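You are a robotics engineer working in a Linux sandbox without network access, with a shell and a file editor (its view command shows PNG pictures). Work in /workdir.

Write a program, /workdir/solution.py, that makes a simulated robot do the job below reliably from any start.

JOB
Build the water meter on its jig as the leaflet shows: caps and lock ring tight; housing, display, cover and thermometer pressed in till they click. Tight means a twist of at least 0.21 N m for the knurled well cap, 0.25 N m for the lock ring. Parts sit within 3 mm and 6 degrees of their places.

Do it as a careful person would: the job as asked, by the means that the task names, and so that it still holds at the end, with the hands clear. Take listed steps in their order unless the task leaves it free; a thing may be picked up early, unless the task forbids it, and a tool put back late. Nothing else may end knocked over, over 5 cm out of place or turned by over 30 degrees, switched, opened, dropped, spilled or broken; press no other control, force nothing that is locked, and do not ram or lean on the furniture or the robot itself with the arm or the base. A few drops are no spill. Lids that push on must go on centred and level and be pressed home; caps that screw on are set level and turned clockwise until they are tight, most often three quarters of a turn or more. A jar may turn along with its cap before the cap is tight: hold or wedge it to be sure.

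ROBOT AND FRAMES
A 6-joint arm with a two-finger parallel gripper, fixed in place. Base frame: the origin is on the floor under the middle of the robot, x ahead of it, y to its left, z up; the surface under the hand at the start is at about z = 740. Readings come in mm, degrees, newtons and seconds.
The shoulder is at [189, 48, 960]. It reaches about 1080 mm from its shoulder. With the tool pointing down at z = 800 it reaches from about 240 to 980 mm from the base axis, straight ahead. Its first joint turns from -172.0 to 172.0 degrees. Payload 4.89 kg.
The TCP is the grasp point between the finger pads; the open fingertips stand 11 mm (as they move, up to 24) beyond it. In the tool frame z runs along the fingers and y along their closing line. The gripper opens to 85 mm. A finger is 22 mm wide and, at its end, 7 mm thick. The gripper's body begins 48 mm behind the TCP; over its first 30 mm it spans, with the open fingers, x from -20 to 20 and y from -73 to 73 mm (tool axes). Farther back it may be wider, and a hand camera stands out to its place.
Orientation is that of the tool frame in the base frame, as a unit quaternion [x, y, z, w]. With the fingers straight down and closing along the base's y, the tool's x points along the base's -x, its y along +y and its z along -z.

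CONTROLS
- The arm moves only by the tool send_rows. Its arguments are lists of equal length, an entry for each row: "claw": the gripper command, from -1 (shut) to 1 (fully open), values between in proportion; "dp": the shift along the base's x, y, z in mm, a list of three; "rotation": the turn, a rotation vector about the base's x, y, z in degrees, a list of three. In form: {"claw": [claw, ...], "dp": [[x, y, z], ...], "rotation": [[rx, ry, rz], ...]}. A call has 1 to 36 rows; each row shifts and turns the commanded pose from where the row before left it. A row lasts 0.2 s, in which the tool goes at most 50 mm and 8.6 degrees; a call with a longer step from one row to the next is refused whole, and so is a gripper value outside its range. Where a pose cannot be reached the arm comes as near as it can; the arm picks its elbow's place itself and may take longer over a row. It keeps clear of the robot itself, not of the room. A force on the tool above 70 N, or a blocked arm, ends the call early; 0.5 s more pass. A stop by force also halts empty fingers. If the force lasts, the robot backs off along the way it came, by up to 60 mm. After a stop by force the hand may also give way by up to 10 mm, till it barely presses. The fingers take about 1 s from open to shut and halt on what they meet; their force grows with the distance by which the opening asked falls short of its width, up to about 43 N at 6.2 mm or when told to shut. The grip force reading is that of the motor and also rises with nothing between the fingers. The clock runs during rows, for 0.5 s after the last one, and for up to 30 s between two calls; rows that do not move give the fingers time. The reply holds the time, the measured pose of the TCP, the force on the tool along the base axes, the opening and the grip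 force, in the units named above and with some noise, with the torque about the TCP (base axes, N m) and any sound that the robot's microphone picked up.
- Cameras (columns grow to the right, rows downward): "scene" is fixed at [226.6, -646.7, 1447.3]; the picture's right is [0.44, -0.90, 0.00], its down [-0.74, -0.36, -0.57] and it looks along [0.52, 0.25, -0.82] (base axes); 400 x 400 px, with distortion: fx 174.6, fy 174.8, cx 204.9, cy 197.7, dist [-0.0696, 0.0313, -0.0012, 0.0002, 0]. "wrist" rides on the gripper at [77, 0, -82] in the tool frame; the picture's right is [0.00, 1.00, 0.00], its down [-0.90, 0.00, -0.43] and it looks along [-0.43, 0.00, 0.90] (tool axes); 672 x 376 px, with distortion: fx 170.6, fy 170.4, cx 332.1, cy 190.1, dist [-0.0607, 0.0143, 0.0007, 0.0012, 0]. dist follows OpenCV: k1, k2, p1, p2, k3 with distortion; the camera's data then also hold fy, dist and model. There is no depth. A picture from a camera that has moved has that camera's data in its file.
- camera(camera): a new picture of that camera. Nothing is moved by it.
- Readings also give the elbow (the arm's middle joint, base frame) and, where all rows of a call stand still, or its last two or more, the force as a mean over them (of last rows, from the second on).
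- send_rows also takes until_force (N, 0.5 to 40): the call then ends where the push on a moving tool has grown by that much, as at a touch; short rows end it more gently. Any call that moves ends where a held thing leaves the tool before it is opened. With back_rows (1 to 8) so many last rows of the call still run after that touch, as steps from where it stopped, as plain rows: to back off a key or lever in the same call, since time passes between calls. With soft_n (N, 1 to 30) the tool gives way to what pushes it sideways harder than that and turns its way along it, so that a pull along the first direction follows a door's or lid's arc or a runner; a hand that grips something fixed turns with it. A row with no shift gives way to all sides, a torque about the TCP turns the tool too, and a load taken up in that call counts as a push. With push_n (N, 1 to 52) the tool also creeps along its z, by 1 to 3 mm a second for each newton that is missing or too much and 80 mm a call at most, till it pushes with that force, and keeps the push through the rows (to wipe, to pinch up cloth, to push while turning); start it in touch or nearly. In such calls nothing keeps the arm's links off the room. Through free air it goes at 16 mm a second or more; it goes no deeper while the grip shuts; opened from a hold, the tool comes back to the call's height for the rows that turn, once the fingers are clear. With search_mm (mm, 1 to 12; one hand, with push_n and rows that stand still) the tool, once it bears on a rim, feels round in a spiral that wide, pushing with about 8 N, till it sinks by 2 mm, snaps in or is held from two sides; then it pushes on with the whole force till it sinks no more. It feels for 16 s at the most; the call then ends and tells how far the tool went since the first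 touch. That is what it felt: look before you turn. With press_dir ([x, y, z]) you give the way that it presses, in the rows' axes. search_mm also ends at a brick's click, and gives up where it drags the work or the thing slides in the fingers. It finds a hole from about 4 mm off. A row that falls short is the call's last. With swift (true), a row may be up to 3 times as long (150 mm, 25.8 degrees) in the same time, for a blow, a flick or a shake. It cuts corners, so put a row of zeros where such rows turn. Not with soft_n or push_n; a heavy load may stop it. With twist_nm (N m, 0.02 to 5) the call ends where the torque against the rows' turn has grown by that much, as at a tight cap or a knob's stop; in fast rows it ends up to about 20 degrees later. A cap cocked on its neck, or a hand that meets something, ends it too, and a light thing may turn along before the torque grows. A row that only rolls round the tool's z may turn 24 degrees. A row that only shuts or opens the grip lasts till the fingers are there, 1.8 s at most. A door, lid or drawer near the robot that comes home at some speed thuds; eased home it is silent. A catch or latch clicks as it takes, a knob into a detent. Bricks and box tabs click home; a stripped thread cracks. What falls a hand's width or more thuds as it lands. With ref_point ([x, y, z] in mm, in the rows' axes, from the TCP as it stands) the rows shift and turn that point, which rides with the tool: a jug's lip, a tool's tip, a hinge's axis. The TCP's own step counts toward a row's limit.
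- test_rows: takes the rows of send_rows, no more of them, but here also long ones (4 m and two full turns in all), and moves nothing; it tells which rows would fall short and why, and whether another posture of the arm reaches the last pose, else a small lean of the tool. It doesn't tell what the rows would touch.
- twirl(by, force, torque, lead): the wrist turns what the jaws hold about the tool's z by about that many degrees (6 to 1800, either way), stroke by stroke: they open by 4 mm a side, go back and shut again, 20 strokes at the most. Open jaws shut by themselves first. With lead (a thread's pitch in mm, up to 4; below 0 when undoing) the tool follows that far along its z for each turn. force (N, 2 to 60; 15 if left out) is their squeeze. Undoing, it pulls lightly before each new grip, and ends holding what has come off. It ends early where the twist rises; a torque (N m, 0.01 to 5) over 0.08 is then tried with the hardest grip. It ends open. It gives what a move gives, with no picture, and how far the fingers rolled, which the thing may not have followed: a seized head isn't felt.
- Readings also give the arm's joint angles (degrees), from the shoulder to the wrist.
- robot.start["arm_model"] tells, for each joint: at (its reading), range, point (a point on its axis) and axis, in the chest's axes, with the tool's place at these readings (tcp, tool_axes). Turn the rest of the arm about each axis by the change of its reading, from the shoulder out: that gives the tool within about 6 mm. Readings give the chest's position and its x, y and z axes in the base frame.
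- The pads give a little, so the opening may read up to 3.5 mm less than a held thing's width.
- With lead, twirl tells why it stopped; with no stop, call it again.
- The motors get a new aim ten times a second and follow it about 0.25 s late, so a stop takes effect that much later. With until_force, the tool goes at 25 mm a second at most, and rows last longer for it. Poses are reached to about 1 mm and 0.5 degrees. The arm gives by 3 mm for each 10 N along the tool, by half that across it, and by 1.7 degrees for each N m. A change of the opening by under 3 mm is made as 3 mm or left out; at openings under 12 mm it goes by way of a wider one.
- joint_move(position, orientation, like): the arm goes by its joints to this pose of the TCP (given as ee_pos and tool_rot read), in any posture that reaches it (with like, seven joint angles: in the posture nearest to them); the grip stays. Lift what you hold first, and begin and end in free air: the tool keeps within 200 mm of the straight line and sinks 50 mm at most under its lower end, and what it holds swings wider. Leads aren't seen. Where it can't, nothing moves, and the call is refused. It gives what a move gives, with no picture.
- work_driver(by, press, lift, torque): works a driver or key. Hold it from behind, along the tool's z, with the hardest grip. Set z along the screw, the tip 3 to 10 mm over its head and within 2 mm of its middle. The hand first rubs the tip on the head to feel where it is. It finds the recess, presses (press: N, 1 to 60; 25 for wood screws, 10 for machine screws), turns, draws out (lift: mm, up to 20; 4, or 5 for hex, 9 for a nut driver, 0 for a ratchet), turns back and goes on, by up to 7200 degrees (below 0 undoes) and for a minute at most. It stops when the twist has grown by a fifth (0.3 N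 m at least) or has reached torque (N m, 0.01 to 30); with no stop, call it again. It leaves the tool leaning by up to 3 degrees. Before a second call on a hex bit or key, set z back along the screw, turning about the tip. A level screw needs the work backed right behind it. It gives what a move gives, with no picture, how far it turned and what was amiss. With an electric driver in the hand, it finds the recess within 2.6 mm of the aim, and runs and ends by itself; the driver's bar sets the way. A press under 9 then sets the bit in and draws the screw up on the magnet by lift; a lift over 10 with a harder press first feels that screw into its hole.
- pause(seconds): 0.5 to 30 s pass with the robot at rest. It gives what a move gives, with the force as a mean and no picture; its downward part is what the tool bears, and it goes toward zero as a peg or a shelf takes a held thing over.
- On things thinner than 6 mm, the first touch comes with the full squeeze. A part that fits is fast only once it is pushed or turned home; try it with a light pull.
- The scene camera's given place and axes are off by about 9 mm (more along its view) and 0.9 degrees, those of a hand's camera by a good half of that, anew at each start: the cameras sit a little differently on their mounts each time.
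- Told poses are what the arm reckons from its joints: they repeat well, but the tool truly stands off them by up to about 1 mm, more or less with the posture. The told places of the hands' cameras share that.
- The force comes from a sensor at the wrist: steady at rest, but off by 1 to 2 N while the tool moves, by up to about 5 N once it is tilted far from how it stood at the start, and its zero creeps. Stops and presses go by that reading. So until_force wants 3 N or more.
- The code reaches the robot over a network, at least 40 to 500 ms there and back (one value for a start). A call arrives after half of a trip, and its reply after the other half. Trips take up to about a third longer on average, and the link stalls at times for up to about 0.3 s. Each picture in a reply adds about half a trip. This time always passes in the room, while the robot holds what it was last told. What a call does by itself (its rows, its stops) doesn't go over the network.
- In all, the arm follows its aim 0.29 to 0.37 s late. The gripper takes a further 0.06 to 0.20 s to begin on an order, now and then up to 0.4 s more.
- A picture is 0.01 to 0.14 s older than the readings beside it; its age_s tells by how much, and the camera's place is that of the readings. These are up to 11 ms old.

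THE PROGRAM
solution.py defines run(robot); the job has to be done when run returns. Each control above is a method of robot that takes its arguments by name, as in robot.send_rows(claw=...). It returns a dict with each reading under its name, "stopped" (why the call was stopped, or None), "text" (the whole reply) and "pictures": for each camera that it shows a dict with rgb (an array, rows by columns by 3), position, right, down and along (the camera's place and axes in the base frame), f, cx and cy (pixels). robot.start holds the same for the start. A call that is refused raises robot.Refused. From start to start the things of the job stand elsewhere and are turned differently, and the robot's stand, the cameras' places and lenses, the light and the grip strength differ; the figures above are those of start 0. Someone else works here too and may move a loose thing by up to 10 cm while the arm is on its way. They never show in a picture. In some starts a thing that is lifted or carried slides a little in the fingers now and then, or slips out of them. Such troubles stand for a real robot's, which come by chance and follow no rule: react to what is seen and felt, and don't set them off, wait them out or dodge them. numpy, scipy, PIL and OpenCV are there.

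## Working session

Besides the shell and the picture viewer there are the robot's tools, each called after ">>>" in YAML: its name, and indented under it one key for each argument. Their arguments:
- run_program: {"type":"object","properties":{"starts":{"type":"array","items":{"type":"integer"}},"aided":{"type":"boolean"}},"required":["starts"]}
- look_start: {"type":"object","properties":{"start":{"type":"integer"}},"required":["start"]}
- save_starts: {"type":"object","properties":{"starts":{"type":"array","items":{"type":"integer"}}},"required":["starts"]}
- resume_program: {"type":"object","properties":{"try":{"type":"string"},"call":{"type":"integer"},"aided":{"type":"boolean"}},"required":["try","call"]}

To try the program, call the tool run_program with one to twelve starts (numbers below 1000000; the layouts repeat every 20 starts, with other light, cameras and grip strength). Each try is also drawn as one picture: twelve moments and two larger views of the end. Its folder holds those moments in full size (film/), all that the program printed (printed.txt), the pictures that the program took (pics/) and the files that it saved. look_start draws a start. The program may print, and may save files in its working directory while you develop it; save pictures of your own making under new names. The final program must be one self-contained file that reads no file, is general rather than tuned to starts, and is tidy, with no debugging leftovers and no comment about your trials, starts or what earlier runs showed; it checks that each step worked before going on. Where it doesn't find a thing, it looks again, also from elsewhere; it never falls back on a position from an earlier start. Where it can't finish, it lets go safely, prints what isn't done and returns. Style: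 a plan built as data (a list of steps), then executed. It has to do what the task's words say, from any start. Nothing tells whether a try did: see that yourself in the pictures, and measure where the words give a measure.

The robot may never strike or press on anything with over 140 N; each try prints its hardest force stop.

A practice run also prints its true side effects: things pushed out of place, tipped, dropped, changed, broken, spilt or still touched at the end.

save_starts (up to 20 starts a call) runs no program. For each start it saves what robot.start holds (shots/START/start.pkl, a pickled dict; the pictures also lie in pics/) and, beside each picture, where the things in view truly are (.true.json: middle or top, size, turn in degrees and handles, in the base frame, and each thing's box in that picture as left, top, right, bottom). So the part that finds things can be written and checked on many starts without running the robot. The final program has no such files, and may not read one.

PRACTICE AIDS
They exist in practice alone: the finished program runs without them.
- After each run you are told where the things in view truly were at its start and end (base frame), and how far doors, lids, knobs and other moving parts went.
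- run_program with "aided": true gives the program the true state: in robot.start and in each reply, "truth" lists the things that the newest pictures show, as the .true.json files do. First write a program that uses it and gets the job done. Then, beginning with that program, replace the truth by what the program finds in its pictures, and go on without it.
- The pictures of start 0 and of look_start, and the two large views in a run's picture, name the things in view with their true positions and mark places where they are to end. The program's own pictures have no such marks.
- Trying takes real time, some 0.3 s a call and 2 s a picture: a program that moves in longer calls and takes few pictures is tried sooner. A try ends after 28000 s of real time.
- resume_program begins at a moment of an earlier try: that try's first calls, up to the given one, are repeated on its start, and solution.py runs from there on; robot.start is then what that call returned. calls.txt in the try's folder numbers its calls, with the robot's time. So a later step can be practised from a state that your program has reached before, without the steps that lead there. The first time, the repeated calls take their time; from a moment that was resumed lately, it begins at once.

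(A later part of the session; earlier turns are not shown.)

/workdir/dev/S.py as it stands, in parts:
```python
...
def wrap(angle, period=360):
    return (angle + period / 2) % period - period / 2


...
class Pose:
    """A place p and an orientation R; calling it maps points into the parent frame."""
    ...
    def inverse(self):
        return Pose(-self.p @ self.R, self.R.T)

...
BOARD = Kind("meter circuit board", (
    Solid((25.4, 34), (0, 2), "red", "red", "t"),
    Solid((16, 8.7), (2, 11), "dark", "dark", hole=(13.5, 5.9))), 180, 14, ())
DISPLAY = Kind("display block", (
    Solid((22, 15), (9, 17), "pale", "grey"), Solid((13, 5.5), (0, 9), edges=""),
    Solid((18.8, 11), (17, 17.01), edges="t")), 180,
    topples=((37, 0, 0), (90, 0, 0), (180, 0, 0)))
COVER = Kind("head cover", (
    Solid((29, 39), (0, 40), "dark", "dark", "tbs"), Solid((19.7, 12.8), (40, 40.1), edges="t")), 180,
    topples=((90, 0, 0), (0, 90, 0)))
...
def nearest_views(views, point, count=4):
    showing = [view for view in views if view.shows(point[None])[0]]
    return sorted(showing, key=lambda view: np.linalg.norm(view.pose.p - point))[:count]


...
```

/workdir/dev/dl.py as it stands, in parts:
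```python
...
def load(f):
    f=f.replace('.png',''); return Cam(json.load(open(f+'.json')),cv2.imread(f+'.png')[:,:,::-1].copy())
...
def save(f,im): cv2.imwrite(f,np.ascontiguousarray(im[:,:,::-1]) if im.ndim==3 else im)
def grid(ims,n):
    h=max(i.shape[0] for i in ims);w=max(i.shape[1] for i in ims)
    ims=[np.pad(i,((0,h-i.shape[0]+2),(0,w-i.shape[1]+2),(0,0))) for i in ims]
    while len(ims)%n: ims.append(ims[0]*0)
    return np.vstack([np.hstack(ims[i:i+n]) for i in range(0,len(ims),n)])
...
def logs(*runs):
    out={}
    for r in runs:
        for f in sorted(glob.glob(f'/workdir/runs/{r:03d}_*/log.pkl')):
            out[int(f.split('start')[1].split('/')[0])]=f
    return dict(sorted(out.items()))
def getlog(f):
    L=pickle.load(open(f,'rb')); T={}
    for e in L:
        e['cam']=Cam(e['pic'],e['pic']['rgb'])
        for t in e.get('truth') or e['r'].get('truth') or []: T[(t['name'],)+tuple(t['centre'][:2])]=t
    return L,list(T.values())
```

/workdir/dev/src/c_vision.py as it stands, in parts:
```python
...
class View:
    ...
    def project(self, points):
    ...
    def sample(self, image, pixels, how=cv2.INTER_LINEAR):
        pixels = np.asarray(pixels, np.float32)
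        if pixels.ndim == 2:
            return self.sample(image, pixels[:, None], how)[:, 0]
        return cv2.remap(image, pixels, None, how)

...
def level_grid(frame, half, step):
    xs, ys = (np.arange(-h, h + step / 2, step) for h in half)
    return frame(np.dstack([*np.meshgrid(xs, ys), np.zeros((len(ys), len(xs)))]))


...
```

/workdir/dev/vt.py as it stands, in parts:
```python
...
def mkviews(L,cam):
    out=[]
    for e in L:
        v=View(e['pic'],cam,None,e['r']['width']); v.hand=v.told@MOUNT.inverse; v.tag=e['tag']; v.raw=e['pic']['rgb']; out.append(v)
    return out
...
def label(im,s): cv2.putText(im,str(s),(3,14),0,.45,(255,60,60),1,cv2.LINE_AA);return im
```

```bash
cd /workdir/dev; cat xp.py collect.py t4.py vt.py sheet.py pics.py; sed -n 1,80p dl.py
```

```text
"""experiment harness"""
import sys,os,time,pickle; sys.path.insert(0,'/workdir/dev')
from S import *
np.set_printoptions(precision=2,suppress=True,linewidth=170)
START=int(os.getcwd().split('start')[-1].split('/')[0]) if 'start' in os.getcwd() else -1
class Spy:
    Refused=Exception
    def __init__(s,robot): s.robot=robot; s.start=robot.start; s.log=[]; s.r=robot.start; s.tag=''; s.truth=[]
    def __getattr__(s,n):
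        def f(**kw):
            r=getattr(s.robot,n)(**kw)
            if n=='camera':
                s.truth=r.get('truth') or []
                s.log.append(dict(tag=s.tag,r={k:v for k,v in s.r.items() if k!='pictures'},pic=r['pictures'][kw['camera']],truth=s.truth))
            elif 'ee_pos' in r: s.r=r
            return r
        return f
    def dump(s): pickle.dump(s.log,open('log.pkl','wb'))
SKIP=('clock','ee_pos','tool_rot','ft_','width','gripper_f','joint','elbow','chest','stopped in row')
class X_(Arm):
    def __init__(s,robot): super().__init__(Spy(robot)); s.jig=None
    def show(s,tag):
        r=s.reading; extra=[l for l in r['text'].split('\n') if not l.startswith(SKIP)]
        p=s.jig.inverse(s.pose.p) if s.jig else s.pose.p
        print(tag,'t',r['clock'],'p',p.round(1),'F',r['ft_force'],'Tz',r['ft_torque'][2],'w',r['width'],'gf',r['gripper_force'],'STOP '+r['stopped'][:60] if r['stopped'] else '',*extra,flush=True)
    def pic(s,tag): s.robot.tag=tag; return s.look()
    def tell(s,name):
        for t in s.robot.truth:
            if name in t['name']: print('   true',t['name'],s.jig.inverse(t['centre'])[:2].round(1),np.array(t['foot_top_z'])-740,'yaw',t['yaw'],'tilt',t['tilt'])
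    def cam_at(s,p,yaw,tilt,tag):
        R=pointing(yaw,tilt); s.move(Pose(p-R@TOLD_MOUNT.p,R)); return s.pic(tag)
    def calib(s,xy):
        j=Pose((*xy,740),yaw=-135)
        V=[s.cam_at(j((x,y,z)),-45+yaw,t,'cal') for x,y,z,yaw,t in((0,-110,260,0,0),(50,-50,185,60,0),(60,-90,140,40,30),(0,-10,180,0,0),(-60,-90,140,-40,30),(-50,-50,185,-60,0))]
        s.jig,=calibrate(s.wrist_camera,[(JIG,j)],V,(8,6,5,4,3,3,2,2,1.5,1,1)); m=s.wrist_camera.mount
        print('jig',s.jig.p,s.jig.yaw,'mount',m.p,turn_of(m.R)); pickle.dump((s.jig.p,s.jig.yaw,m.p,m.R),open(f'/workdir/dev/cal_{START}.pk','wb'))
    def recal(s):
        p,y,mp,mR=pickle.load(open(f'/workdir/dev/cal_{START}.pk','rb')); s.jig=Pose(p,yaw=y); s.wrist_camera.mount=Pose(mp,mR)
    def up(s,z=900): s.move(Pose((*s.aim.p[:2],max(z,s.aim.p[2])),s.aim.R))
    def pick(s,kind,p,pyaw,yaw,tipz,w,squeeze=None,off=(0,0,0),opening=None):
        """tipz: height of fingertips over the part's foot"""
        pose=Pose(p,yaw=pyaw); s.up(); s.opening=opening or min(85,w+14); R=pointing(yaw)
        g=lambda: Pose(pose.p+R@off+Z*(tipz+tip_depth(w)),R)
        s.move(Pose((*g().p[:2],900),R),g()+Z*(kind.height+15)); v=s.pic(kind.name+' over'); pose=fit(kind,pose,[v],STANDING); print(kind.name,'fit',pose.p-p,round(pose.yaw-pyaw,1),round(match(kind,pose,[v]),2))
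        if kind.period: R=pointing(yaw+pose.yaw-pyaw)
        s.move(g()+Z*(kind.height+2-tipz));
        if s.send(s.path(s.aim,g(),4),until_force=5): s.show('BUMP')
        s.grip(0 if squeeze is None else w-squeeze); s.show(kind.name+' shut'); s.held=s.pose.inverse@pose; s.kind=kind; s.up(); s.inhand()
    def inhand(s):
        v=s.pic(s.kind.name+' held'); p0=v.hand@s.held; cover=[(hand_solids(v.width)[:-2],v.hand)]
        p=fit(s.kind,p0,[v],Slack((1,.3,.3),(.5,2,2),v.hand.R),cover=cover); h=v.hand.inverse@p
        print('   inhand',s.held.p,'->',h.p,turn_of(h.R@s.held.R.T),round(match(s.kind,p,[v],cover),2),'w',v.width); s.held=Pose((h.p+s.held.p)/2,h.R if s.kind.period else s.held.R)
    def over(s,x,y,z,yaw,pyaw=None):
        R=pointing(yaw) if pyaw is None else turn(Z*pyaw)@s.held.R.T
        g=Pose(s.jig((x,y,z))-R@s.held.p,R); s.up(max(900,g.p[2]+30)); s.move(Pose((*g.p[:2],s.aim.p[2]),R),g+Z*8); s.pic(s.kind.name+' above'); s.move(g)
    def foot(s): return s.jig.inverse(s.pose(s.held.p)).round(1)
    def lower(s,d,f=4):
        hit=s.feel(-Z*d,f,2); s.show('lower hit' if hit else 'lower free'); print('   foot',s.foot()); return hit
    def push(s,f,n=8,**kw):
        s.send([s.aim]*n,push_n=f,**kw); s.aim=s.pose; s.show('push %g'%f); print('   foot',s.foot())
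    def drop(s,more=10):
        s.grip(s.width+more); s.move(s.aim+Z*45); s.pic(s.kind.name+' done'); s.tell(s.kind.name)
    def screw(s,by,torque,lead,force=30):
        s.take(s.robot.twirl(by=by,force=force,torque=torque,lead=lead)); s.show('twirl')
def runner(table):
    def run(robot):
        a=X_(robot)
        try: table[START](a)
        finally: a.robot.dump()
    return run
import sys; sys.path.insert(0,'/workdir/dev')
from rb import *
from dl import Cam
from bench_test import bench
def run(robot):
    b=RB(robot); t0=time.time()
    c,w,h,a,_=bench([Cam(p,p['rgb']) for p in robot.start['pictures'].values()])
    f=np.array([.7071,-.7071,0]); l=np.array([.7071,.7071,0]); Z=np.array([0,0,1.])
    J=np.r_[c,0]-f*(55 if h<700 else -70)
    def view(x,y,z,yaw,tilt,tag):
        R=down(-45+yaw,tilt); cam=J-l*x+f*y+Z*z; p=cam-R.apply([77,0,-82])
        w=p-R.apply([0,0,142])-[60,0,0]; r=np.hypot(*w[:2])
        if r>880: p[:2]-=w[:2]/r*(r-880)
        b.go(p,R); b.pic(tag)
    view(0,-110,1090,0,0,'hover')
    for x,y in((150,-150),(350,-150),(350,-10),(150,-10)): view(x,y,945,0,0,'survey')
    view(50,-50,925,60,0,'cal'); view(60,-90,880,40,30,'cal'); view(0,-10,920,0,0,'cal'); view(-60,-90,880,-40,30,'cal'); view(-50,-50,925,-60,0,'cal')
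    for x,y in((-150,-10),(-350,-10),(-350,-150),(-150,-150)): view(x,y,945,0,0,'survey')
    b.dump(); print('real',time.time()-t0,time.strftime('%X'))
from vt import *
import time,sys
KINDS=[STRAINER,CARTRIDGE,CAP,CAP,CHAMBER,IMPELLER,SEAL,MAGNET,BELL,LOCK_RING,SHIELD,HOUSING,CELL,CELL,BOARD,DISPLAY,THERMOMETER,COVER,HOLDER]
def report(sc,T,finds,verbose=False):
    out=[]
    for th in sc.parts:
        ts=[t for t in T if t['name']==th.kind.name]; mine=sorted([f for f in finds if f[1] is th.kind],key=lambda f:-f[0])
        if not th.pose: out.append(f'{th.kind.name} LOST {[round(f[0],2) for f in mine[:2]]}'); continue
        s=[f[0] for f in mine if f[2] is th.pose][0]
        others=[o for o in sc.parts if o.kind is th.kind and o.pose]
        r=max([f[0] for f in mine if all(np.linalg.norm(f[2](Z*th.kind.height/2)-o.middle)>5 for o in others)],default=0)
        if not ts: out.append(f'{th.kind.name[-6:]} {s:.2f}/{r:.2f}?'); continue
        t=min(ts,key=lambda t:np.linalg.norm(t['centre']-th.middle)); e=np.linalg.norm(t['centre']-th.middle); dt=abs(t['tilt']-th.pose.tilt)
        bad=e>2.8 or dt>3
        if bad or s<.45 or r>.6*s or verbose: out.append(f'{th.kind.name[-6:]} {s:.2f}/{r:.2f}'+(f' BAD e{e:.1f} tilt {th.pose.tilt:.0f}/{t["tilt"]}' if bad else ''))
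    print('   ','; '.join(out))
if __name__=='__main__':
  for s,f in dl.logs(7,8).items():
    if len(sys.argv)>1 and str(s) not in sys.argv[1:]: continue
    L,T=dl.getlog(f);cam=Camera();V=mkviews(L,cam);t0=time.time()
    st=pickle.load(open(f'../shots/{s}/start.pkl','rb')); bench=find_bench([View(st['pictures']['scene'],Camera()),V[0]])
    sj,jig=find_jig([V[1]],bench); vs=V[2:]
    jig,=calibrate(cam,[(JIG,jig)],vs,(8,6,5,4,4,3,3,2,2,1.5,1))
    sc=Scene(jig); sc.find_furniture(vs)
    P=calibrate(cam,[(t.kind,t.pose) for t in (sc.jig,*sc.trays)],vs,(2,1.5,1,1))
    for t,p in zip((sc.jig,*sc.trays),P): t.pose=p
    lf=sc.fixtures[0].pose; tl=[t for t in T if 'leaflet' in t['name']]
    print(s,'bench',sc.frame.inverse(bench.p)[:2].round(),round(bench.yaw),'jig',round(sj,2),sc.jig.pose.p,cam.mount.p,'leaf',sc.frame.inverse(lf.p).round(),round(lf.yaw,1),[(sc.frame.inverse(t['centre']).round()[:2],t['yaw']) for t in tl[:1]],round(time.time()-t0))
    sc.parts=[Thing(k) for k in KINDS]; finds=sc.find_parts(vs); report(sc,T,finds); print('    t',round(time.time()-t0),flush=True)
    pickle.dump((sc,cam),open(f'scene_{s}.pk','wb'))
import S, dl, numpy as np, cv2, pickle
from S import *
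np.set_printoptions(precision=2,suppress=True,linewidth=170)
MOUNT=Pose((77,0,-82),Rotation.from_matrix(np.array([[0,1,0],[-.9028,0,-.43],[-.43,0,.9028]]).T).as_matrix())
def mkviews(L,cam):
    out=[]
    for e in L:
        v=View(e['pic'],cam,None,e['r']['width']); v.hand=v.told@MOUNT.inverse; v.tag=e['tag']; v.raw=e['pic']['rgb']; out.append(v)
    return out
def crop(v,P,size,res,things=(),up=(.7,-.7,.3),raw=True):
    P=np.array(P,float);d=unit(P-v.pose.p);u=unit(np.cross(d,up));w=np.cross(d,u)
    a,b=np.meshgrid(np.arange(-size/2,size/2,res),np.arange(-size/2,size/2,res))
    im=v.sample(v.raw if hasattr(v,'raw') else (v.rgb*255).astype(np.uint8),v.project(P+a[...,None]*u+b[...,None]*w),cv2.INTER_CUBIC).copy()
    for kind,pose in things:
        pts=pose(outline(kind.solids,pose.inverse(v.pose.p),1.5)[0]);r=pts-v.pose.p;q=v.pose.p+r*(((P-v.pose.p)@d)/(r@d))[:,None]-P
        for x,y in zip((q@u+size/2)/res,(q@w+size/2)/res):
            if 0<=x<im.shape[1]-1 and 0<=y<im.shape[0]-1: im[int(y+.5),int(x+.5)]=(0,255,0) if kind.solids[0].top!='green' else (255,0,255)
    return im
def label(im,s): cv2.putText(im,str(s),(3,14),0,.45,(255,60,60),1,cv2.LINE_AA);return im
"""sheet.py run start pattern [size] : crops round the fingertips of logged pictures"""
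from vt import *
import sys,re,glob
run,start,pat=int(sys.argv[1]),sys.argv[2],sys.argv[3]; size=float(sys.argv[4]) if len(sys.argv)>4 else 110
L=pickle.load(open(glob.glob(f'../runs/{run:03d}_start{start}/log.pkl')[0],'rb')); cam=Camera()
try: p,y,mp,mR=pickle.load(open(f'cal_{start}.pk','rb')); cam.mount=Pose(mp,mR)
except: pass
ims=[]
for i,v in enumerate(mkviews(L,cam)):
    if re.search(pat,v.tag):
        d=75 if re.search('over|done',v.tag) else 40
        ims.append(label(crop(v,v.hand((0,0,d)),size,size/240,up=-v.hand.R[:,2]),f'{i} {v.tag}'))
dl.save('a.png',dl.grid(ims,min(6,len(ims))))
"""pics.py run start i j ... : whole logged pictures"""
from vt import *
import sys,glob
L=pickle.load(open(glob.glob(f'../runs/{int(sys.argv[1]):03d}_start{sys.argv[2]}/log.pkl')[0],'rb'))
dl.save('a.png',dl.grid([label(L[int(i)]['pic']['rgb'].copy(),i+' '+L[int(i)]['tag']) for i in sys.argv[3:]],min(2,len(sys.argv)-3)))
import numpy as np, cv2, json, glob
class Cam:
    def __init__(s,d,rgb=None):
        s.p=np.array(d['position'],float); s.R=np.array([d['right'],d['down'],d['along']],float)
        u,_,v=np.linalg.svd(s.R); s.R=u@v
        s.K=np.array([[d['f'],0,d['cx']],[0,d.get('fy',d['f']),d['cy']],[0,0,1.]]); s.D=np.array(d.get('dist',[0]*5),float); s.rgb=rgb
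    def proj(s,P):
        P=np.asarray(P,float); q=(P-s.p)@s.R.T; z=np.maximum(q[...,2],1e-3); x=q[...,0]/z; y=q[...,1]/z
        r2=x*x+y*y; k1,k2,p1,p2,k3=s.D; f=1+r2*(k1+r2*(k2+r2*k3))
        xd=x*f+2*p1*x*y+p2*(r2+2*x*x); yd=y*f+p1*(r2+2*y*y)+2*p2*x*y
        return np.stack([xd*s.K[0,0]+s.K[0,2],yd*s.K[1,1]+s.K[1,2]],-1)
    def ray(s,uv):
        uv=np.asarray(uv,float).reshape(-1,1,2)
        n=cv2.undistortPointsIter(uv,s.K,s.D,None,None,(3,50,1e-8)).reshape(-1,2)
        d=np.c_[n,np.ones(len(n))]@s.R; return d/np.linalg.norm(d,axis=1)[:,None]
    def onz(s,uv,z):
        d=s.ray(uv); return s.p+d*((z-s.p[2])/d[:,2])[:,None]
def load(f):
    f=f.replace('.png',''); return Cam(json.load(open(f+'.json')),cv2.imread(f+'.png')[:,:,::-1].copy())
def tri(cams,uvs):
    A=np.zeros((3,3));b=np.zeros(3)
    for c,uv in zip(cams,uvs):
        d=c.ray(uv)[0];M=np.eye(3)-np.outer(d,d);A+=M;b+=M@c.p
    return np.linalg.solve(A,b)
def plane(c,o,u,v,w,h,res):
    a,b=np.meshgrid(np.arange(int(w/res))*res,np.arange(int(h/res))*res)
    P=np.array(o)+a[...,None]*np.array(u)+b[...,None]*np.array(v); m=c.proj(P).astype(np.float32)
    return cv2.remap(c.rgb,m[...,0],m[...,1],cv2.INTER_CUBIC),m
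def save(f,im): cv2.imwrite(f,np.ascontiguousarray(im[:,:,::-1]) if im.ndim==3 else im)
def grid(ims,n):
    h=max(i.shape[0] for i in ims);w=max(i.shape[1] for i in ims)
    ims=[np.pad(i,((0,h-i.shape[0]+2),(0,w-i.shape[1]+2),(0,0))) for i in ims]
    while len(ims)%n: ims.append(ims[0]*0)
    return np.vstack([np.hstack(ims[i:i+n]) for i in range(0,len(ims),n)])
import pickle
from scipy.spatial.transform import Rotation as Rot
def loadlog(run):
    L=pickle.load(open(glob.glob(f'/workdir/runs/{run:03d}_*/log.pkl')[0],'rb'))
    for e in L:
        if e['pic'] is not None: e['cam']=Cam(e['pic'],e['pic']['rgb'])
    return L
def virt(c,P,size,res,up=(0,0,1)):
    """virtual pinhole view centred on P"""
    P=np.array(P,float);d=P-c.p;d/=np.linalg.norm(d)
    u=np.cross(d,up);u/=np.linalg.norm(u);v=np.cross(d,u)
    w,h=(size,size) if np.isscalar(size) else size
    return plane(c,P-u*w/2-v*h/2,u,v,w,h,res)[0]
def logs(*runs):
    out={}
    for r in runs:
        for f in sorted(glob.glob(f'/workdir/runs/{r:03d}_*/log.pkl')):
            out[int(f.split('start')[1].split('/')[0])]=f
    return dict(sorted(out.items()))
def getlog(f):
    L=pickle.load(open(f,'rb')); T={}
    for e in L:
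        e['cam']=Cam(e['pic'],e['pic']['rgb'])
        for t in e.get('truth') or e['r'].get('truth') or []: T[(t['name'],)+tuple(t['centre'][:2])]=t
    return L,list(T.values())
```

```bash
cd /workdir; cat solution.py; cat dev/e6.py | head -150; ls runs | head -80
```

```text
import sys; sys.path.insert(0,'/workdir/dev')
from xp import *
def curve(a,name):
    a.grip(0); out=[]
    for k in range(40):
        a.send([a.aim.turned(-Z*2.5,a.aim.p)]*3); out.append(a.reading['ft_torque'][2])
        if 'heard' in a.reading['text']: a.show('  sound')
        if k%8==7: a.pic('c'); a.tell(name); print(out[-8:])
        if out[-1]>1.5: break
    print(out)
def cap(a):
    a.calib((633.4,-370.4))
    a.pick(CAP,(792,-203,744),0,-45,13,30.5); a.over(-56,2,60,-45); a.lower(15); a.pic('cap on'); a.tell('cap'); a.push(6,12,soft_n=1); a.pic('cap on'); a.tell('cap')
    a.screw(1400,.33,2); a.pic('cap'); a.tell('cap'); curve(a,'cap')
def own(a):
    a.calib((633.4,-370.4))
    a.pick(LOCK_RING,(648,-121,744),0,100,12,58.6) if 0 else a.pick(CAP,(792,-203,744),0,45,13,30.5)
    a.over(-56+1.5,0,60,75); a.lower(15); a.pic('cap on'); a.tell('cap')
    for k in range(6):
        start=a.aim; rows=[start.turned(-Z*15*i,start.p)-Z*(2*15*i/360) for i in range(1,17)]
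        stop=a.send(rows,twist_nm=.2); a.show('stroke'); print(a.reading['joint angles'][6]); a.pic('c'); a.tell('cap')
        if stop: break
        a.grip(39); start=a.aim; a.send([start.turned(Z*24*i,start.p) for i in range(1,11)]); a.grip(0)
    curve(a,'cap')
run=runner({20:cap,60:own})
import sys; sys.path.insert(0,'/workdir/dev')
from xp import *
def curve(a,name):
    a.grip(0); out=[]
    for k in range(40):
        a.send([a.aim.turned(-Z*2.5,a.aim.p)]*3); out.append(a.reading['ft_torque'][2])
        if 'heard' in a.reading['text']: a.show('  sound')
        if k%8==7: a.pic('c'); a.tell(name); print(out[-8:])
        if out[-1]>1.5: break
    print(out)
def cap(a):
    a.calib((633.4,-370.4))
    a.pick(CAP,(792,-203,744),0,-45,13,30.5); a.over(-56,2,60,-45); a.lower(15); a.pic('cap on'); a.tell('cap'); a.push(6,12,soft_n=1); a.pic('cap on'); a.tell('cap')
    a.screw(1400,.33,2); a.pic('cap'); a.tell('cap'); curve(a,'cap')
def own(a):
    a.calib((633.4,-370.4))
    a.pick(LOCK_RING,(648,-121,744),0,100,12,58.6) if 0 else a.pick(CAP,(792,-203,744),0,45,13,30.5)
    a.over(-56+1.5,0,60,75); a.lower(15); a.pic('cap on'); a.tell('cap')
    for k in range(6):
        start=a.aim; rows=[start.turned(-Z*15*i,start.p)-Z*(2*15*i/360) for i in range(1,17)]
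        stop=a.send(rows,twist_nm=.2); a.show('stroke'); print(a.reading['joint angles'][6]); a.pic('c'); a.tell('cap')
        if stop: break
        a.grip(39); start=a.aim; a.send([start.turned(Z*24*i,start.p) for i in range(1,11)]); a.grip(0)
    curve(a,'cap')
run=runner({20:cap,60:own})
002_start1
003_start0
004_start20
005_start2
006_start2
007_start0
007_start1
007_start3
007_start4
007_start5
007_start7
008_start11
008_start12
008_start13
008_start14
008_start15
008_start17
008_start19
008_start8
009_start0
009_start20
010_start0
010_start20
010_start40
011_start0
011_start20
011_start40
012_start40
013_start40
014_start20
014_start60
```

View /workdir/start0/pics/000_scene.png

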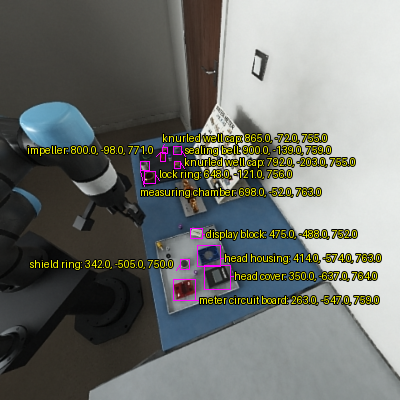

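```bash
cd /workdir/dev; python pics.py 7 0 0 1 2 12 && cp a.png b.png; python - <<'E'
from vt import *
for s,f in dl.logs(7,8).items():
    L,T=dl.getlog(f)
    sc,cam=pickle.load(open(f'scene_{s}.pk','rb'))
    fr=sc.frame
    print(s,'jig',fr.p[:2].round(),'r',round(np.linalg.norm(fr.p[:2]-(60,0))),' '.join(f"{t['name'].split()[-1][:5]}({fr.inverse(t['centre'])[0]:.0f},{fr.inverse(t['centre'])[1]:.0f}{',t%d'%t['tilt'] if t['tilt']>3 else ''})" for t in T if not any(k in t['name'] for k in('tray','jig','leaf'))))
E
```

```text
0 jig [ 633. -370.] r 683 strai(-187,-1) cartr(-288,-32) chamb(-271,-179) impel(-310,-75) magne(250,-165) bell(-352,25) ring(301,-111) cell(347,-80) cell(145,-85) board(387,-137) cap(-375,-47) cap(-230,-6) ring(-187,-166) housi(299,-11) block(195,-29) cover(389,-12) seal(-366,-156) therm(202,-185,t90)
1 jig [ 633. -229.] r 617 cartr(-117,-160) chamb(-178,-26) impel(-312,-57) magne(160,-67) seal(-354,-119) bell(-265,-114) ring(125,-167) cell(395,-54) board(358,-114) cap(-310,16) cap(-193,-200) ring(-175,-110) housi(270,27) block(251,-156) cover(358,10) therm(199,-63,t90) strai(-245,76) cell(315,-196)
3 jig [ 527. -336.] r 576 strai(-215,59) cartr(-251,-3) chamb(-189,-56) impel(-279,-52) magne(351,-19) seal(-374,-130) bell(-284,-136) ring(125,-117) cell(194,-55) cell(214,-141) board(390,-73) cap(-382,-60) cap(-319,30) ring(-194,-141) housi(280,34) block(165,-200)
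4 jig [ 668. -407.] r 732 strai(-226,75) cartr(-252,31) chamb(-191,-72) impel(-213,-13) magne(279,-188) seal(-386,-169) bell(-280,-127) ring(209,-38) cell(134,-154) cell(376,-193) board(385,-133) cap(-394,63) cap(-394,-12) ring(-315,-31) housi(290,-12) block(126,-102) cover(381,-9) therm(307,-146,t90)
5 jig [ 740. -335.] r 758 strai(-316,-85) cartr(-198,-99) chamb(-235,-42) impel(-365,90) magne(225,-61) seal(-386,-148) bell(-295,-152) ring(192,-11) cell(181,-55) cell(127,76) board(366,-64) cap(-302,-28) cap(-384,-14) ring(-205,-156) housi(275,89) block(275,-114) cover(371,29)
7 jig [ 598. -265.] r 599 strai(-258,32) cartr(-372,-104) chamb(-222,-51) impel(-172,33) magne(217,-87) seal(-391,-150) bell(-288,-134) ring(199,-26) cell(274,-194) cell(350,-47) board(385,-103) cap(-346,-66) cap(-365,4) ring(-211,-159) housi(295,22) block(159,-101,t6)
8 jig [ 634. -371.] r 683 strai(-218,86) cartr(-278,-197) chamb(-295,28) impel(-283,-33) magne(268,-71) seal(-352,-139) bell(-188,-153) ring(228,25) cell(229,-198,t90) cell(323,-109) board(380,-120) cap(-268,-115) cap(-351,28) ring(-168,-46) housi(302,13) block(158,-90,t6) cover(392,6) therm(274,-130,t90)
11 jig [ 597. -194.] r 571 strai(-318,86) cartr(-171,1) chamb(-165,-56) impel(-264,-27) magne(394,-50) seal(-357,-157) bell(-267,-153) ring(179,-19) cell(319,89) board(357,-113) cap(-356,-95) cap(-343,-13) ring(-176,-149) housi(267,11) block(133,-170,t6) cover(357,11) cell(236,-149) therm(294,-129,t90)
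12 jig [ 563. -371.] r 625 strai(-338,-90) cartr(-143,90) chamb(-188,-66) impel(-242,-30) magne(254,-198) seal(-383,-153) bell(-293,-161) ring(275,-70) cell(127,-85) cell(136,-127) board(374,-110) cap(-237,15) cap(-338,8) ring(-204,-169) housi(286,17) block(122,-187)
13 jig [ 668. -336.] r 694 strai(-310,89) cartr(-256,89) chamb(-200,-75) impel(-146,12) magne(184,-159) seal(-352,-139) bell(-268,-126) ring(188,52) cell(131,-23) cell(251,-95) board(365,-114) cap(-326,-33) cap(-309,13) ring(-173,-138) housi(284,-1) block(315,-196,t6) cover(374,11) therm(389,-170,t90)
14 jig [ 597. -264.] r 599 chamb(-286,21) impel(-274,-35) magne(259,-135) seal(-368,-145) bell(-281,-121) ring(219,33) cell(191,-126) cell(125,-99) board(375,-108) cap(-264,-187) cap(-391,-10) ring(-194,-98) housi(294,24) block(307,-197) cover(383,17) therm(180,-85,t96) strai(-341,-86) cartr(-119,-121)
15 jig [ 669. -336.] r 695 strai(-332,89) cartr(-302,-200) chamb(-172,-56) impel(-231,-24) magne(125,-155) seal(-352,-139) bell(-272,-123) ring(320,-21) cell(129,-30) cell(120,-78) board(387,-69) cap(-236,98) cap(-321,-4) ring(-172,-139) housi(308,82) block(312,-104) cover(393,56) therm(213,-12,t90)
17 jig [ 526. -266.] r 537 strai(-237,-29) cartr(-333,17) chamb(-177,12) impel(-328,-174) magne(120,86) seal(-392,-141) bell(-395,-58) ring(202,42) cell(193,-156) cell(199,-119) board(366,-112) cap(-342,87) cap(-288,45) ring(-199,-154) housi(288,-7) block(253,-158) cover(375,30) therm(172,-177,t96)
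19 jig [ 774. -300.] r 774 strai(-252,2) cartr(-317,45) chamb(-288,-48) impel(-210,29) magne(262,-196) seal(-391,-148) bell(-283,-122) ring(177,-63) cell(207,-107) cell(367,91) board(357,-114) cap(-204,-40) cap(-394,36) ring(-201,-146) housi(262,26) block(131,-131,t37) cover(357,11) therm(332,-53,t90) impel(-199,1)
```

View /workdir/dev/b.png

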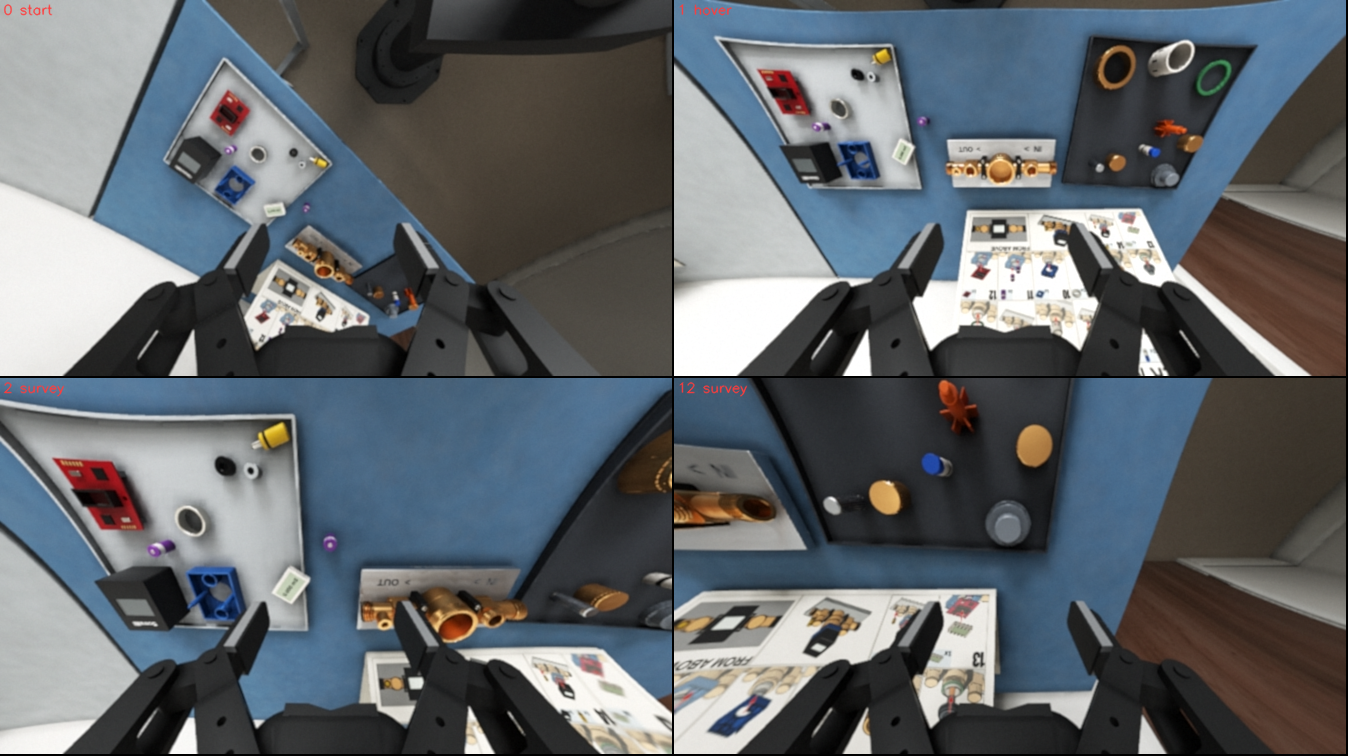

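View /workdir/dev/leaf0.png

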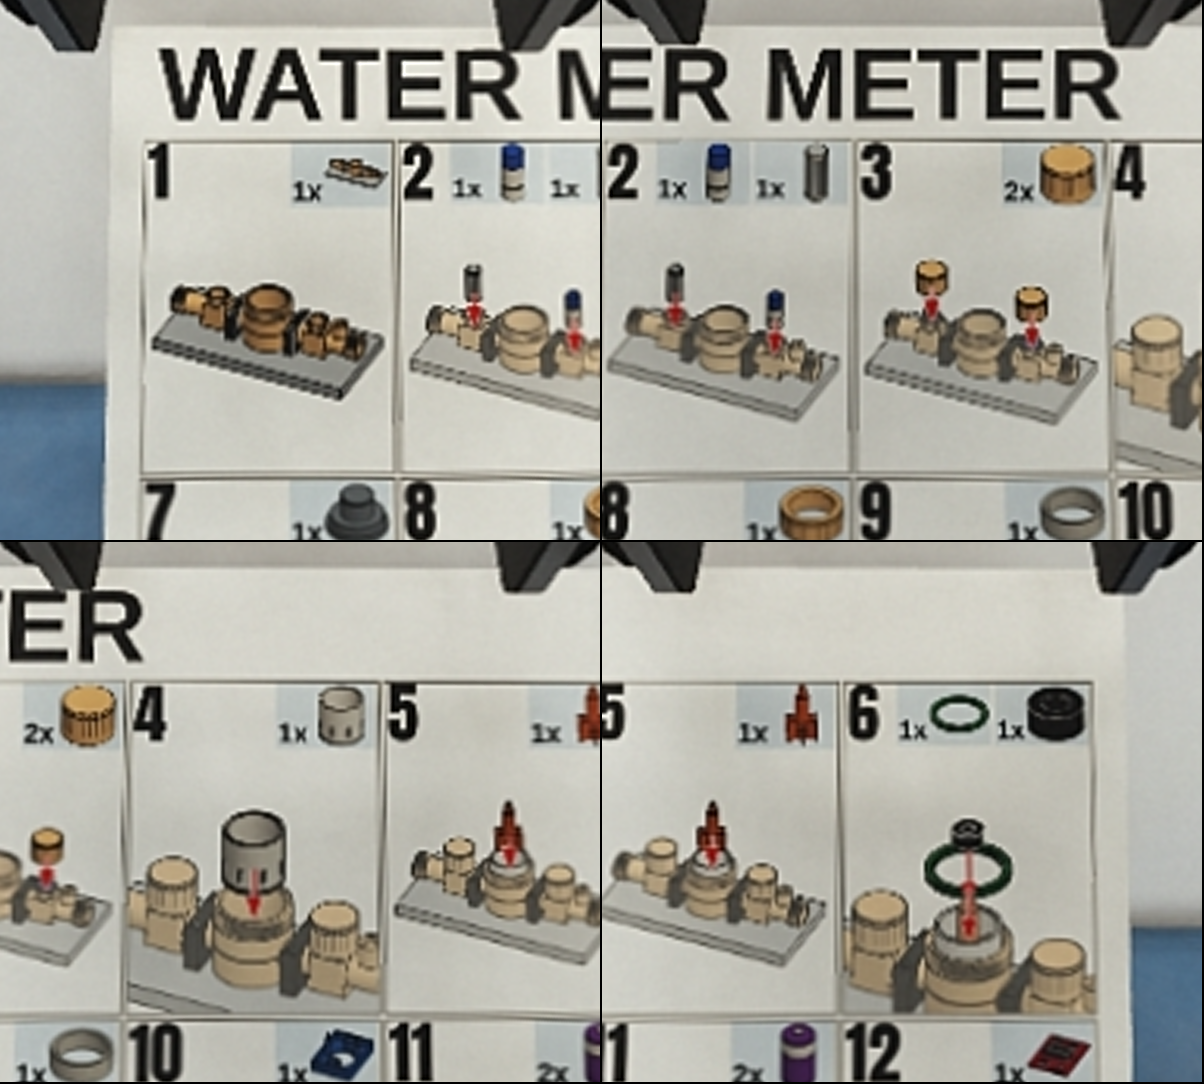

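View /workdir/dev/leaf2.png

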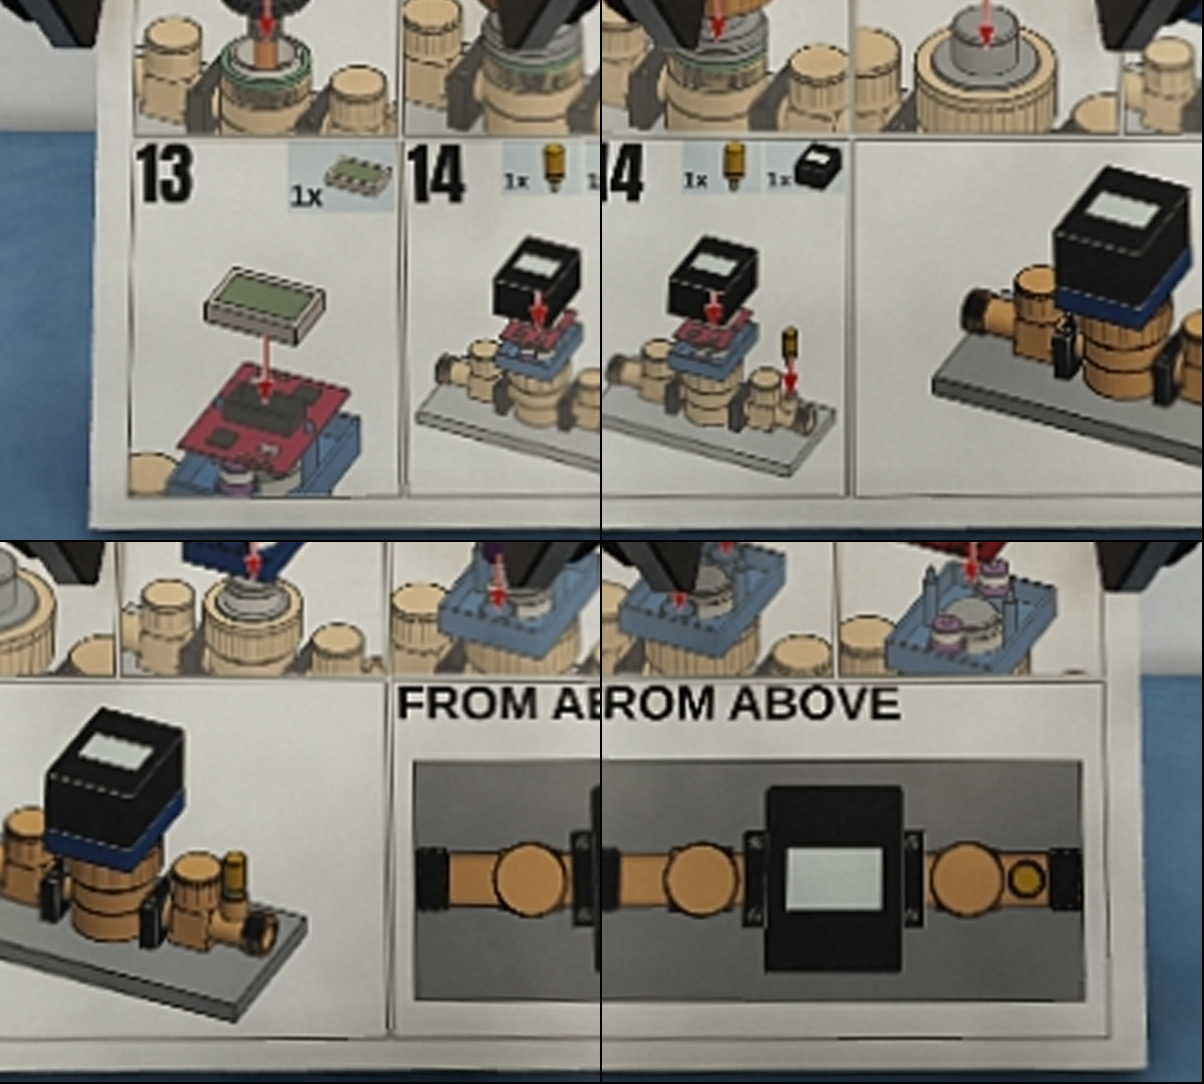

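```bash
cd /workdir; head -c 2500 runs/012_start40/printed.txt; echo ......; tail -n 45 runs/013_start40/printed.txt | cut -c1-260
```

```text
bowl seal fit [-0.36  1.1  -0.  ] 0.0 0.74
bowl seal shut t 81.9 p [-367.2 -156.7   32.6] F [0.4, 0.4, 0.7] Tz 0.0 w 49.9 gf 19.9  mean force: [0.29, 0.35, 0.49]
   inhand [-0.   -0.27 22.4 ] -> [-0.41  0.16 22.45] [-0.16  1.2   0.06] 0.64 w 49.9
lower hit t 94.3 p [-0.2 -0.1 85. ] F [0.1, 0.3, 0.4] Tz 0.0 w 49.9 gf 20.1 STOP stopped in row 18: the force on the tool changed by as much 
   foot [-0.1  0.1 62.6]
   true bowl seal [-0.2  1.1] [62. 67.] yaw -138.0 tilt 0
drive magnet fit [ 0.64  0.71 -0.  ] 0.0 0.69
drive magnet shut t 107.3 p [ 248.9 -164.5   29.6] F [-0.1, 0.2, -0.2] Tz 0.01 w 17.2 gf 20.6  mean force: [-0.03, -0.07, 0.3]
   inhand [ 0.06 -0.   25.4 ] -> [ 0.99  0.11 25.54] [ 0.   -0.38  0.  ] 0.49 w 17.2
lower hit t 117.7 p [  0.4   0.3 109.9] F [0.0, -0.2, 1.2] Tz 0.01 w 17.2 gf 20.4 STOP stopped in row 8: the force on the tool changed by as much a
   foot [ 0.2 -0.2 84.4]
   true drive magnet [0.5 0.4] [84. 93.] yaw -120.0 tilt 0
sealing bell fit [0.32 0.81 0.  ] -0.0 0.65
sealing bell shut t 130.3 p [-353.6   24.9   48. ] F [0.4, 0.0, -0.3] Tz -0.01 w 26.9 gf 19.8  mean force: [0.25, -0.01, -0.09]
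   inhand [-0.11 -0.46 43.8 ] -> [-0.38  0.   43.94] [ 0.17  1.68 -0.07] 0.62 w 26.9
lower hit t 141.8 p [  0.2   0.1 111.2] F [0.2, 0.1, 0.1] Tz 0.01 w 26.9 gf 19.6 STOP stopped in row 16: the force on the tool changed by as much 
   foot [ 0.5  0.4 67.3]
   true sealing bell [0.5 0.4] [67. 98.] yaw 39.0 tilt 0
lock ring fit [ 0.07  0.67 -0.  ] -0.0 0.86
lock ring shut t 154.1 p [-187.2 -166.1   35.8] F [0.1, 0.9, 0.5] Tz -0.03 w 58.4 gf 41.0  mean force: [0.25, 0.16, 0.14]
   inhand [-0.05  0.12 31.6 ] -> [ 0.21  0.2  31.82] [ 0.18  0.56 -0.02] 0.75 w 58.4
lower hit t 164.8 p [ 0.9  0.6 91.8] F [0.6, -0.9, -2.3] Tz -0.03 w 58.4 gf 41.0 STOP stopped in row 14: the force on the tool changed by as much 
   foot [ 0.7  0.5 60.1]
push 5 t 168.6 p [ 0.8  0.6 91.8] F [-1.8, 0.4, 3.6] Tz 0.01 w 58.4 gf 40.2  mean force: [-0.31, -0.31, 3.52]
   foot [ 0.7  0.5 60.1]
   true lock ring [0.5 0.4] [60. 84.] yaw -138.0 tilt 0
   true display block [195.  -28.7] [ 4. 21.] yaw 98.0 tilt 0
twirl t 202.1 p [ 1.1  0.1 89.5] F [0.1, 0.2, 0.0] Tz -0.03 w 72.9 gf 0.0  mean force: [0.22, 0.08, -0.06] fingers rolled: 450.0 strokes: 4
   true lock ring [0.5 0.4] [57. 81.] yaw 132.0 tilt 0
   true display block [195.  -28.7] [ 4. 21.] yaw 98.0 tilt 0
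twirl t 245.3 p [ 0.9  0.4 87.6] F [0.6, 0.5, -0.2] Tz -0.01 w 72.9 gf 0.0  mean force: [0.4, 0.27, -0.15] fingers roll......
   true lithium cell [  0.5 -26.4] [ 84. 109.] yaw 102.0 tilt 0
meter circuit board fit [-0.36  0.88 -0.  ] 0.1 0.73
meter circuit board shut t 388.9 p [ 386.  -138.2   43.9] F [0.4, 0.4, 0.0] Tz -0.02 w 16.8 gf 24.2  mean force: [0.51, -0.02, 0.12]
   inhand [ 0.14 -0.39 29.7 ] -> [ 1.02  0.3  29.88] [-0.07 -0.67  0.04] 0.63 w 16.8
lower hit t 398.8 p [ -0.5   0.1 141.4] F [0.5, -0.2, 0.7] Tz -0.01 w 16.8 gf 23.3 STOP stopped in row 7: the force on the tool changed by as much a
   foot [  0.4   0.2 111.6]
   true meter circuit board [0.5 0.4] [111. 122.] yaw -135.0 tilt 0
display block fit [0.09 0.42 0.  ] 0.5 0.87
display block shut t 410.9 p [195.4 -28.5  38.2] F [0.4, -0.1, 0.3] Tz -0.01 w 29.9 gf 42.1  mean force: [0.37, -0.14, 0.35]
   inhand [-0.91 -0.37 34.  ] -> [-0.45  0.19 33.96] [0.14 0.11 0.19] 0.59 w 29.9
lower hit t 424.3 p [ -0.3   0.1 155.1] F [0.9, 0.3, 1.4] Tz -0.01 w 29.9 gf 41.9 STOP stopped in row 5: the force on the tool changed by as much a
   foot [  0.4   0.2 121.1]
   true display block [0.5 0.4] [121. 139.] yaw -135.0 tilt 0
push 8 t 426.5 p [ -0.1   0.2 154.3] F [0.3, 0.6, 6.7] Tz -0.02 w 29.9 gf 41.1  mean force: [-0.04, 0.69, 5.94]
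   foot [  0.6   0.3 120.3]
push 14 t 428.4 p [ -0.5   0.4 153.7] F [-1.1, 1.4, 12.6] Tz -0.01 w 29.9 gf 41.4  mean force: [-1.01, 1.63, 12.04]
   foot [  0.2   0.6 119.7]
push 20 t 430.4 p [ -0.3   0.3 152. ] F [-2.1, 2.6, 19.4] Tz -0.01 w 29.9 gf 41.4  mean force: [-1.99, 2.58, 18.03]
   foot [  0.4   0.4 118. ]
push 26 t 432.4 p [ -0.2   0.6 147.7] F [-3.5, 3.5, 26.3] Tz -0.02 w 29.9 gf 42.0  mean force: [-2.97, 2.98, 22.19] heard: snap
   foot [  0.5   0.6 113.7]
push 32 t 434.4 p [ -0.1   0.8 147.6] F [-4.8, 4.5, 32.4] Tz -0.03 w 29.9 gf 41.9  mean force: [-4.53, 4.32, 31.09]
   foot [  0.6   0.8 113.6]
push 40 t 436.4 p [  0.    0.9 147.5] F [-6.4, 6.0, 40.6] Tz -0.02 w 29.9 gf 41.5  mean force: [-5.82, 5.59, 38.66]
   foot [  0.7   1.  113.5]
   true display block [0.5 0.4] [114. 131.] yaw -135.0 tilt 0
head cover fit [ 0.4   1.27 -0.  ] 0.1 0.57
head cover shut t 450.5 p [387.6 -12.6  48.7] F [0.3, -0.1, 1.1] Tz -0.01 w 58.0 gf 40.5  mean force: [0.24, 0.08, 1.01]
   inhand [-0.15  0.02 44.5 ] -> [ 0.04  0.22 44.92] [ 0.12 -0.2  -0.28] 0.62 w 58.0
lower hit t 463.0 p [  0.6   0.6 142.5] F [0.1, 0.0, 1.6] Tz 0.0 w 58.0 gf 40.3 STOP stopped in row 21: the force on the tool changed by as much 
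   foot [ 0.3  0.7 97.8]
   true head cover [0.5 0.4] [ 97. 138.] yaw -135.0 tilt 0
push 8 t 465.1 p [  0.7   0.6 142.4] F [-1.0, 0.9, 7.1] Tz -0.01 w 58.0 gf 40.2  mean force: [-0.75, 0.75, 6.48]
   foot [ 0.5  0.7 97.7]
push 14 t 467.1 p [  0.9   0.8 142.3] F [-1.8, 2.0, 13.2] Tz -0.01 w 58.0 gf 40.6  mean force: [-1.7, 1.69, 12.3]
   foot [ 0.7  0.8 97.6]
push 20 t 469.2 p [  0.8   0.9 142.2] F [-2.9, 2.9, 19.6] Tz -0.01 w 58.0 gf 40.6  mean force: [-2.8, 2.41, 18.54]
   foot [ 0.6  0.9 97.5]
push 26 t 471.2 p [  1.    0.3 141.1] F [-5.8, 2.8, 23.7] Tz -0.01 w 58.0 gf 40.1  mean force: [-4.95, 2.43, 23.79] heard: snap
   foot [ 0.8  0.3 96.4]
push 32 t 473.2 p [  1.    0.4 141.1] F [-8.1, 7.0, 32.4] Tz -0.02 w 58.0 gf 40.6  mean force: [-7.58, 6.32, 30.71]
   foot [ 0.9  0.4 96.4]
push 40 t 475.2 p [  1.    0.4 140.7] F [-5.6, 6.2, 38.3] Tz -0.01 w 58.0 gf 41.7  mean force: [-7.08, 6.6, 37.8]
   foot [ 0.7  0.8 96. ]
   true head cover [0.5 0.4] [ 96. 136.] yaw -135.0 tilt 0
```

```bash
cd /workdir/dev; python - <<'E'
from vt import *
st=pickle.load(open('../shots/0/start.pkl','rb'))
print([ (j.get('range')) for j in (st['arm_model']['joints'] if isinstance(st['arm_model'],dict) and 'joints' in st['arm_model'] else [])], st['arm_model'].keys() if isinstance(st['arm_model'],dict) else st['arm_model'])
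ims=[]
for s,f in list(dl.logs(7,8).items()):
    L,T=dl.getlog(f); sc,cam=pickle.load(open(f'scene_{s}.pk','rb')); V=mkviews(L,cam)[2:]
    for K,z,h in((DISPLAY,17,(24,17)),(COVER,40,(31,41)),(BOARD,2,(28,37))):
        th=[t for t in sc.parts if t.kind.name==K.name][0]; ts=[t for t in T if t['name']==K.name]
        p=th.pose
        if ts and abs(wrap(ts[0]['yaw']-p.yaw))>90: p=p@Pose(yaw=180)
        v=nearest_views(V,p(Z*z),1)[0]
        g=level_grid(p@Pose((0,0,z)),h,.5 if K is not DISPLAY else .25)[::-1]
        ims.append(label(v.sample(v.raw,v.project(g),cv2.INTER_CUBIC).copy(),f'{s}{"" if ts else "?"}'))
dl.save('a.png',np.vstack([np.pad(dl.grid(ims[k::3],7),((0,0),(0,0 if k==0 else 7*(195-ims[k].shape[1]-2)),(0,0))) for k in range(3)]))
E
```

```text
[] dict_keys(['at', 'range', 'point', 'axis', 'slides', 'tcp', 'tool_axes'])
```

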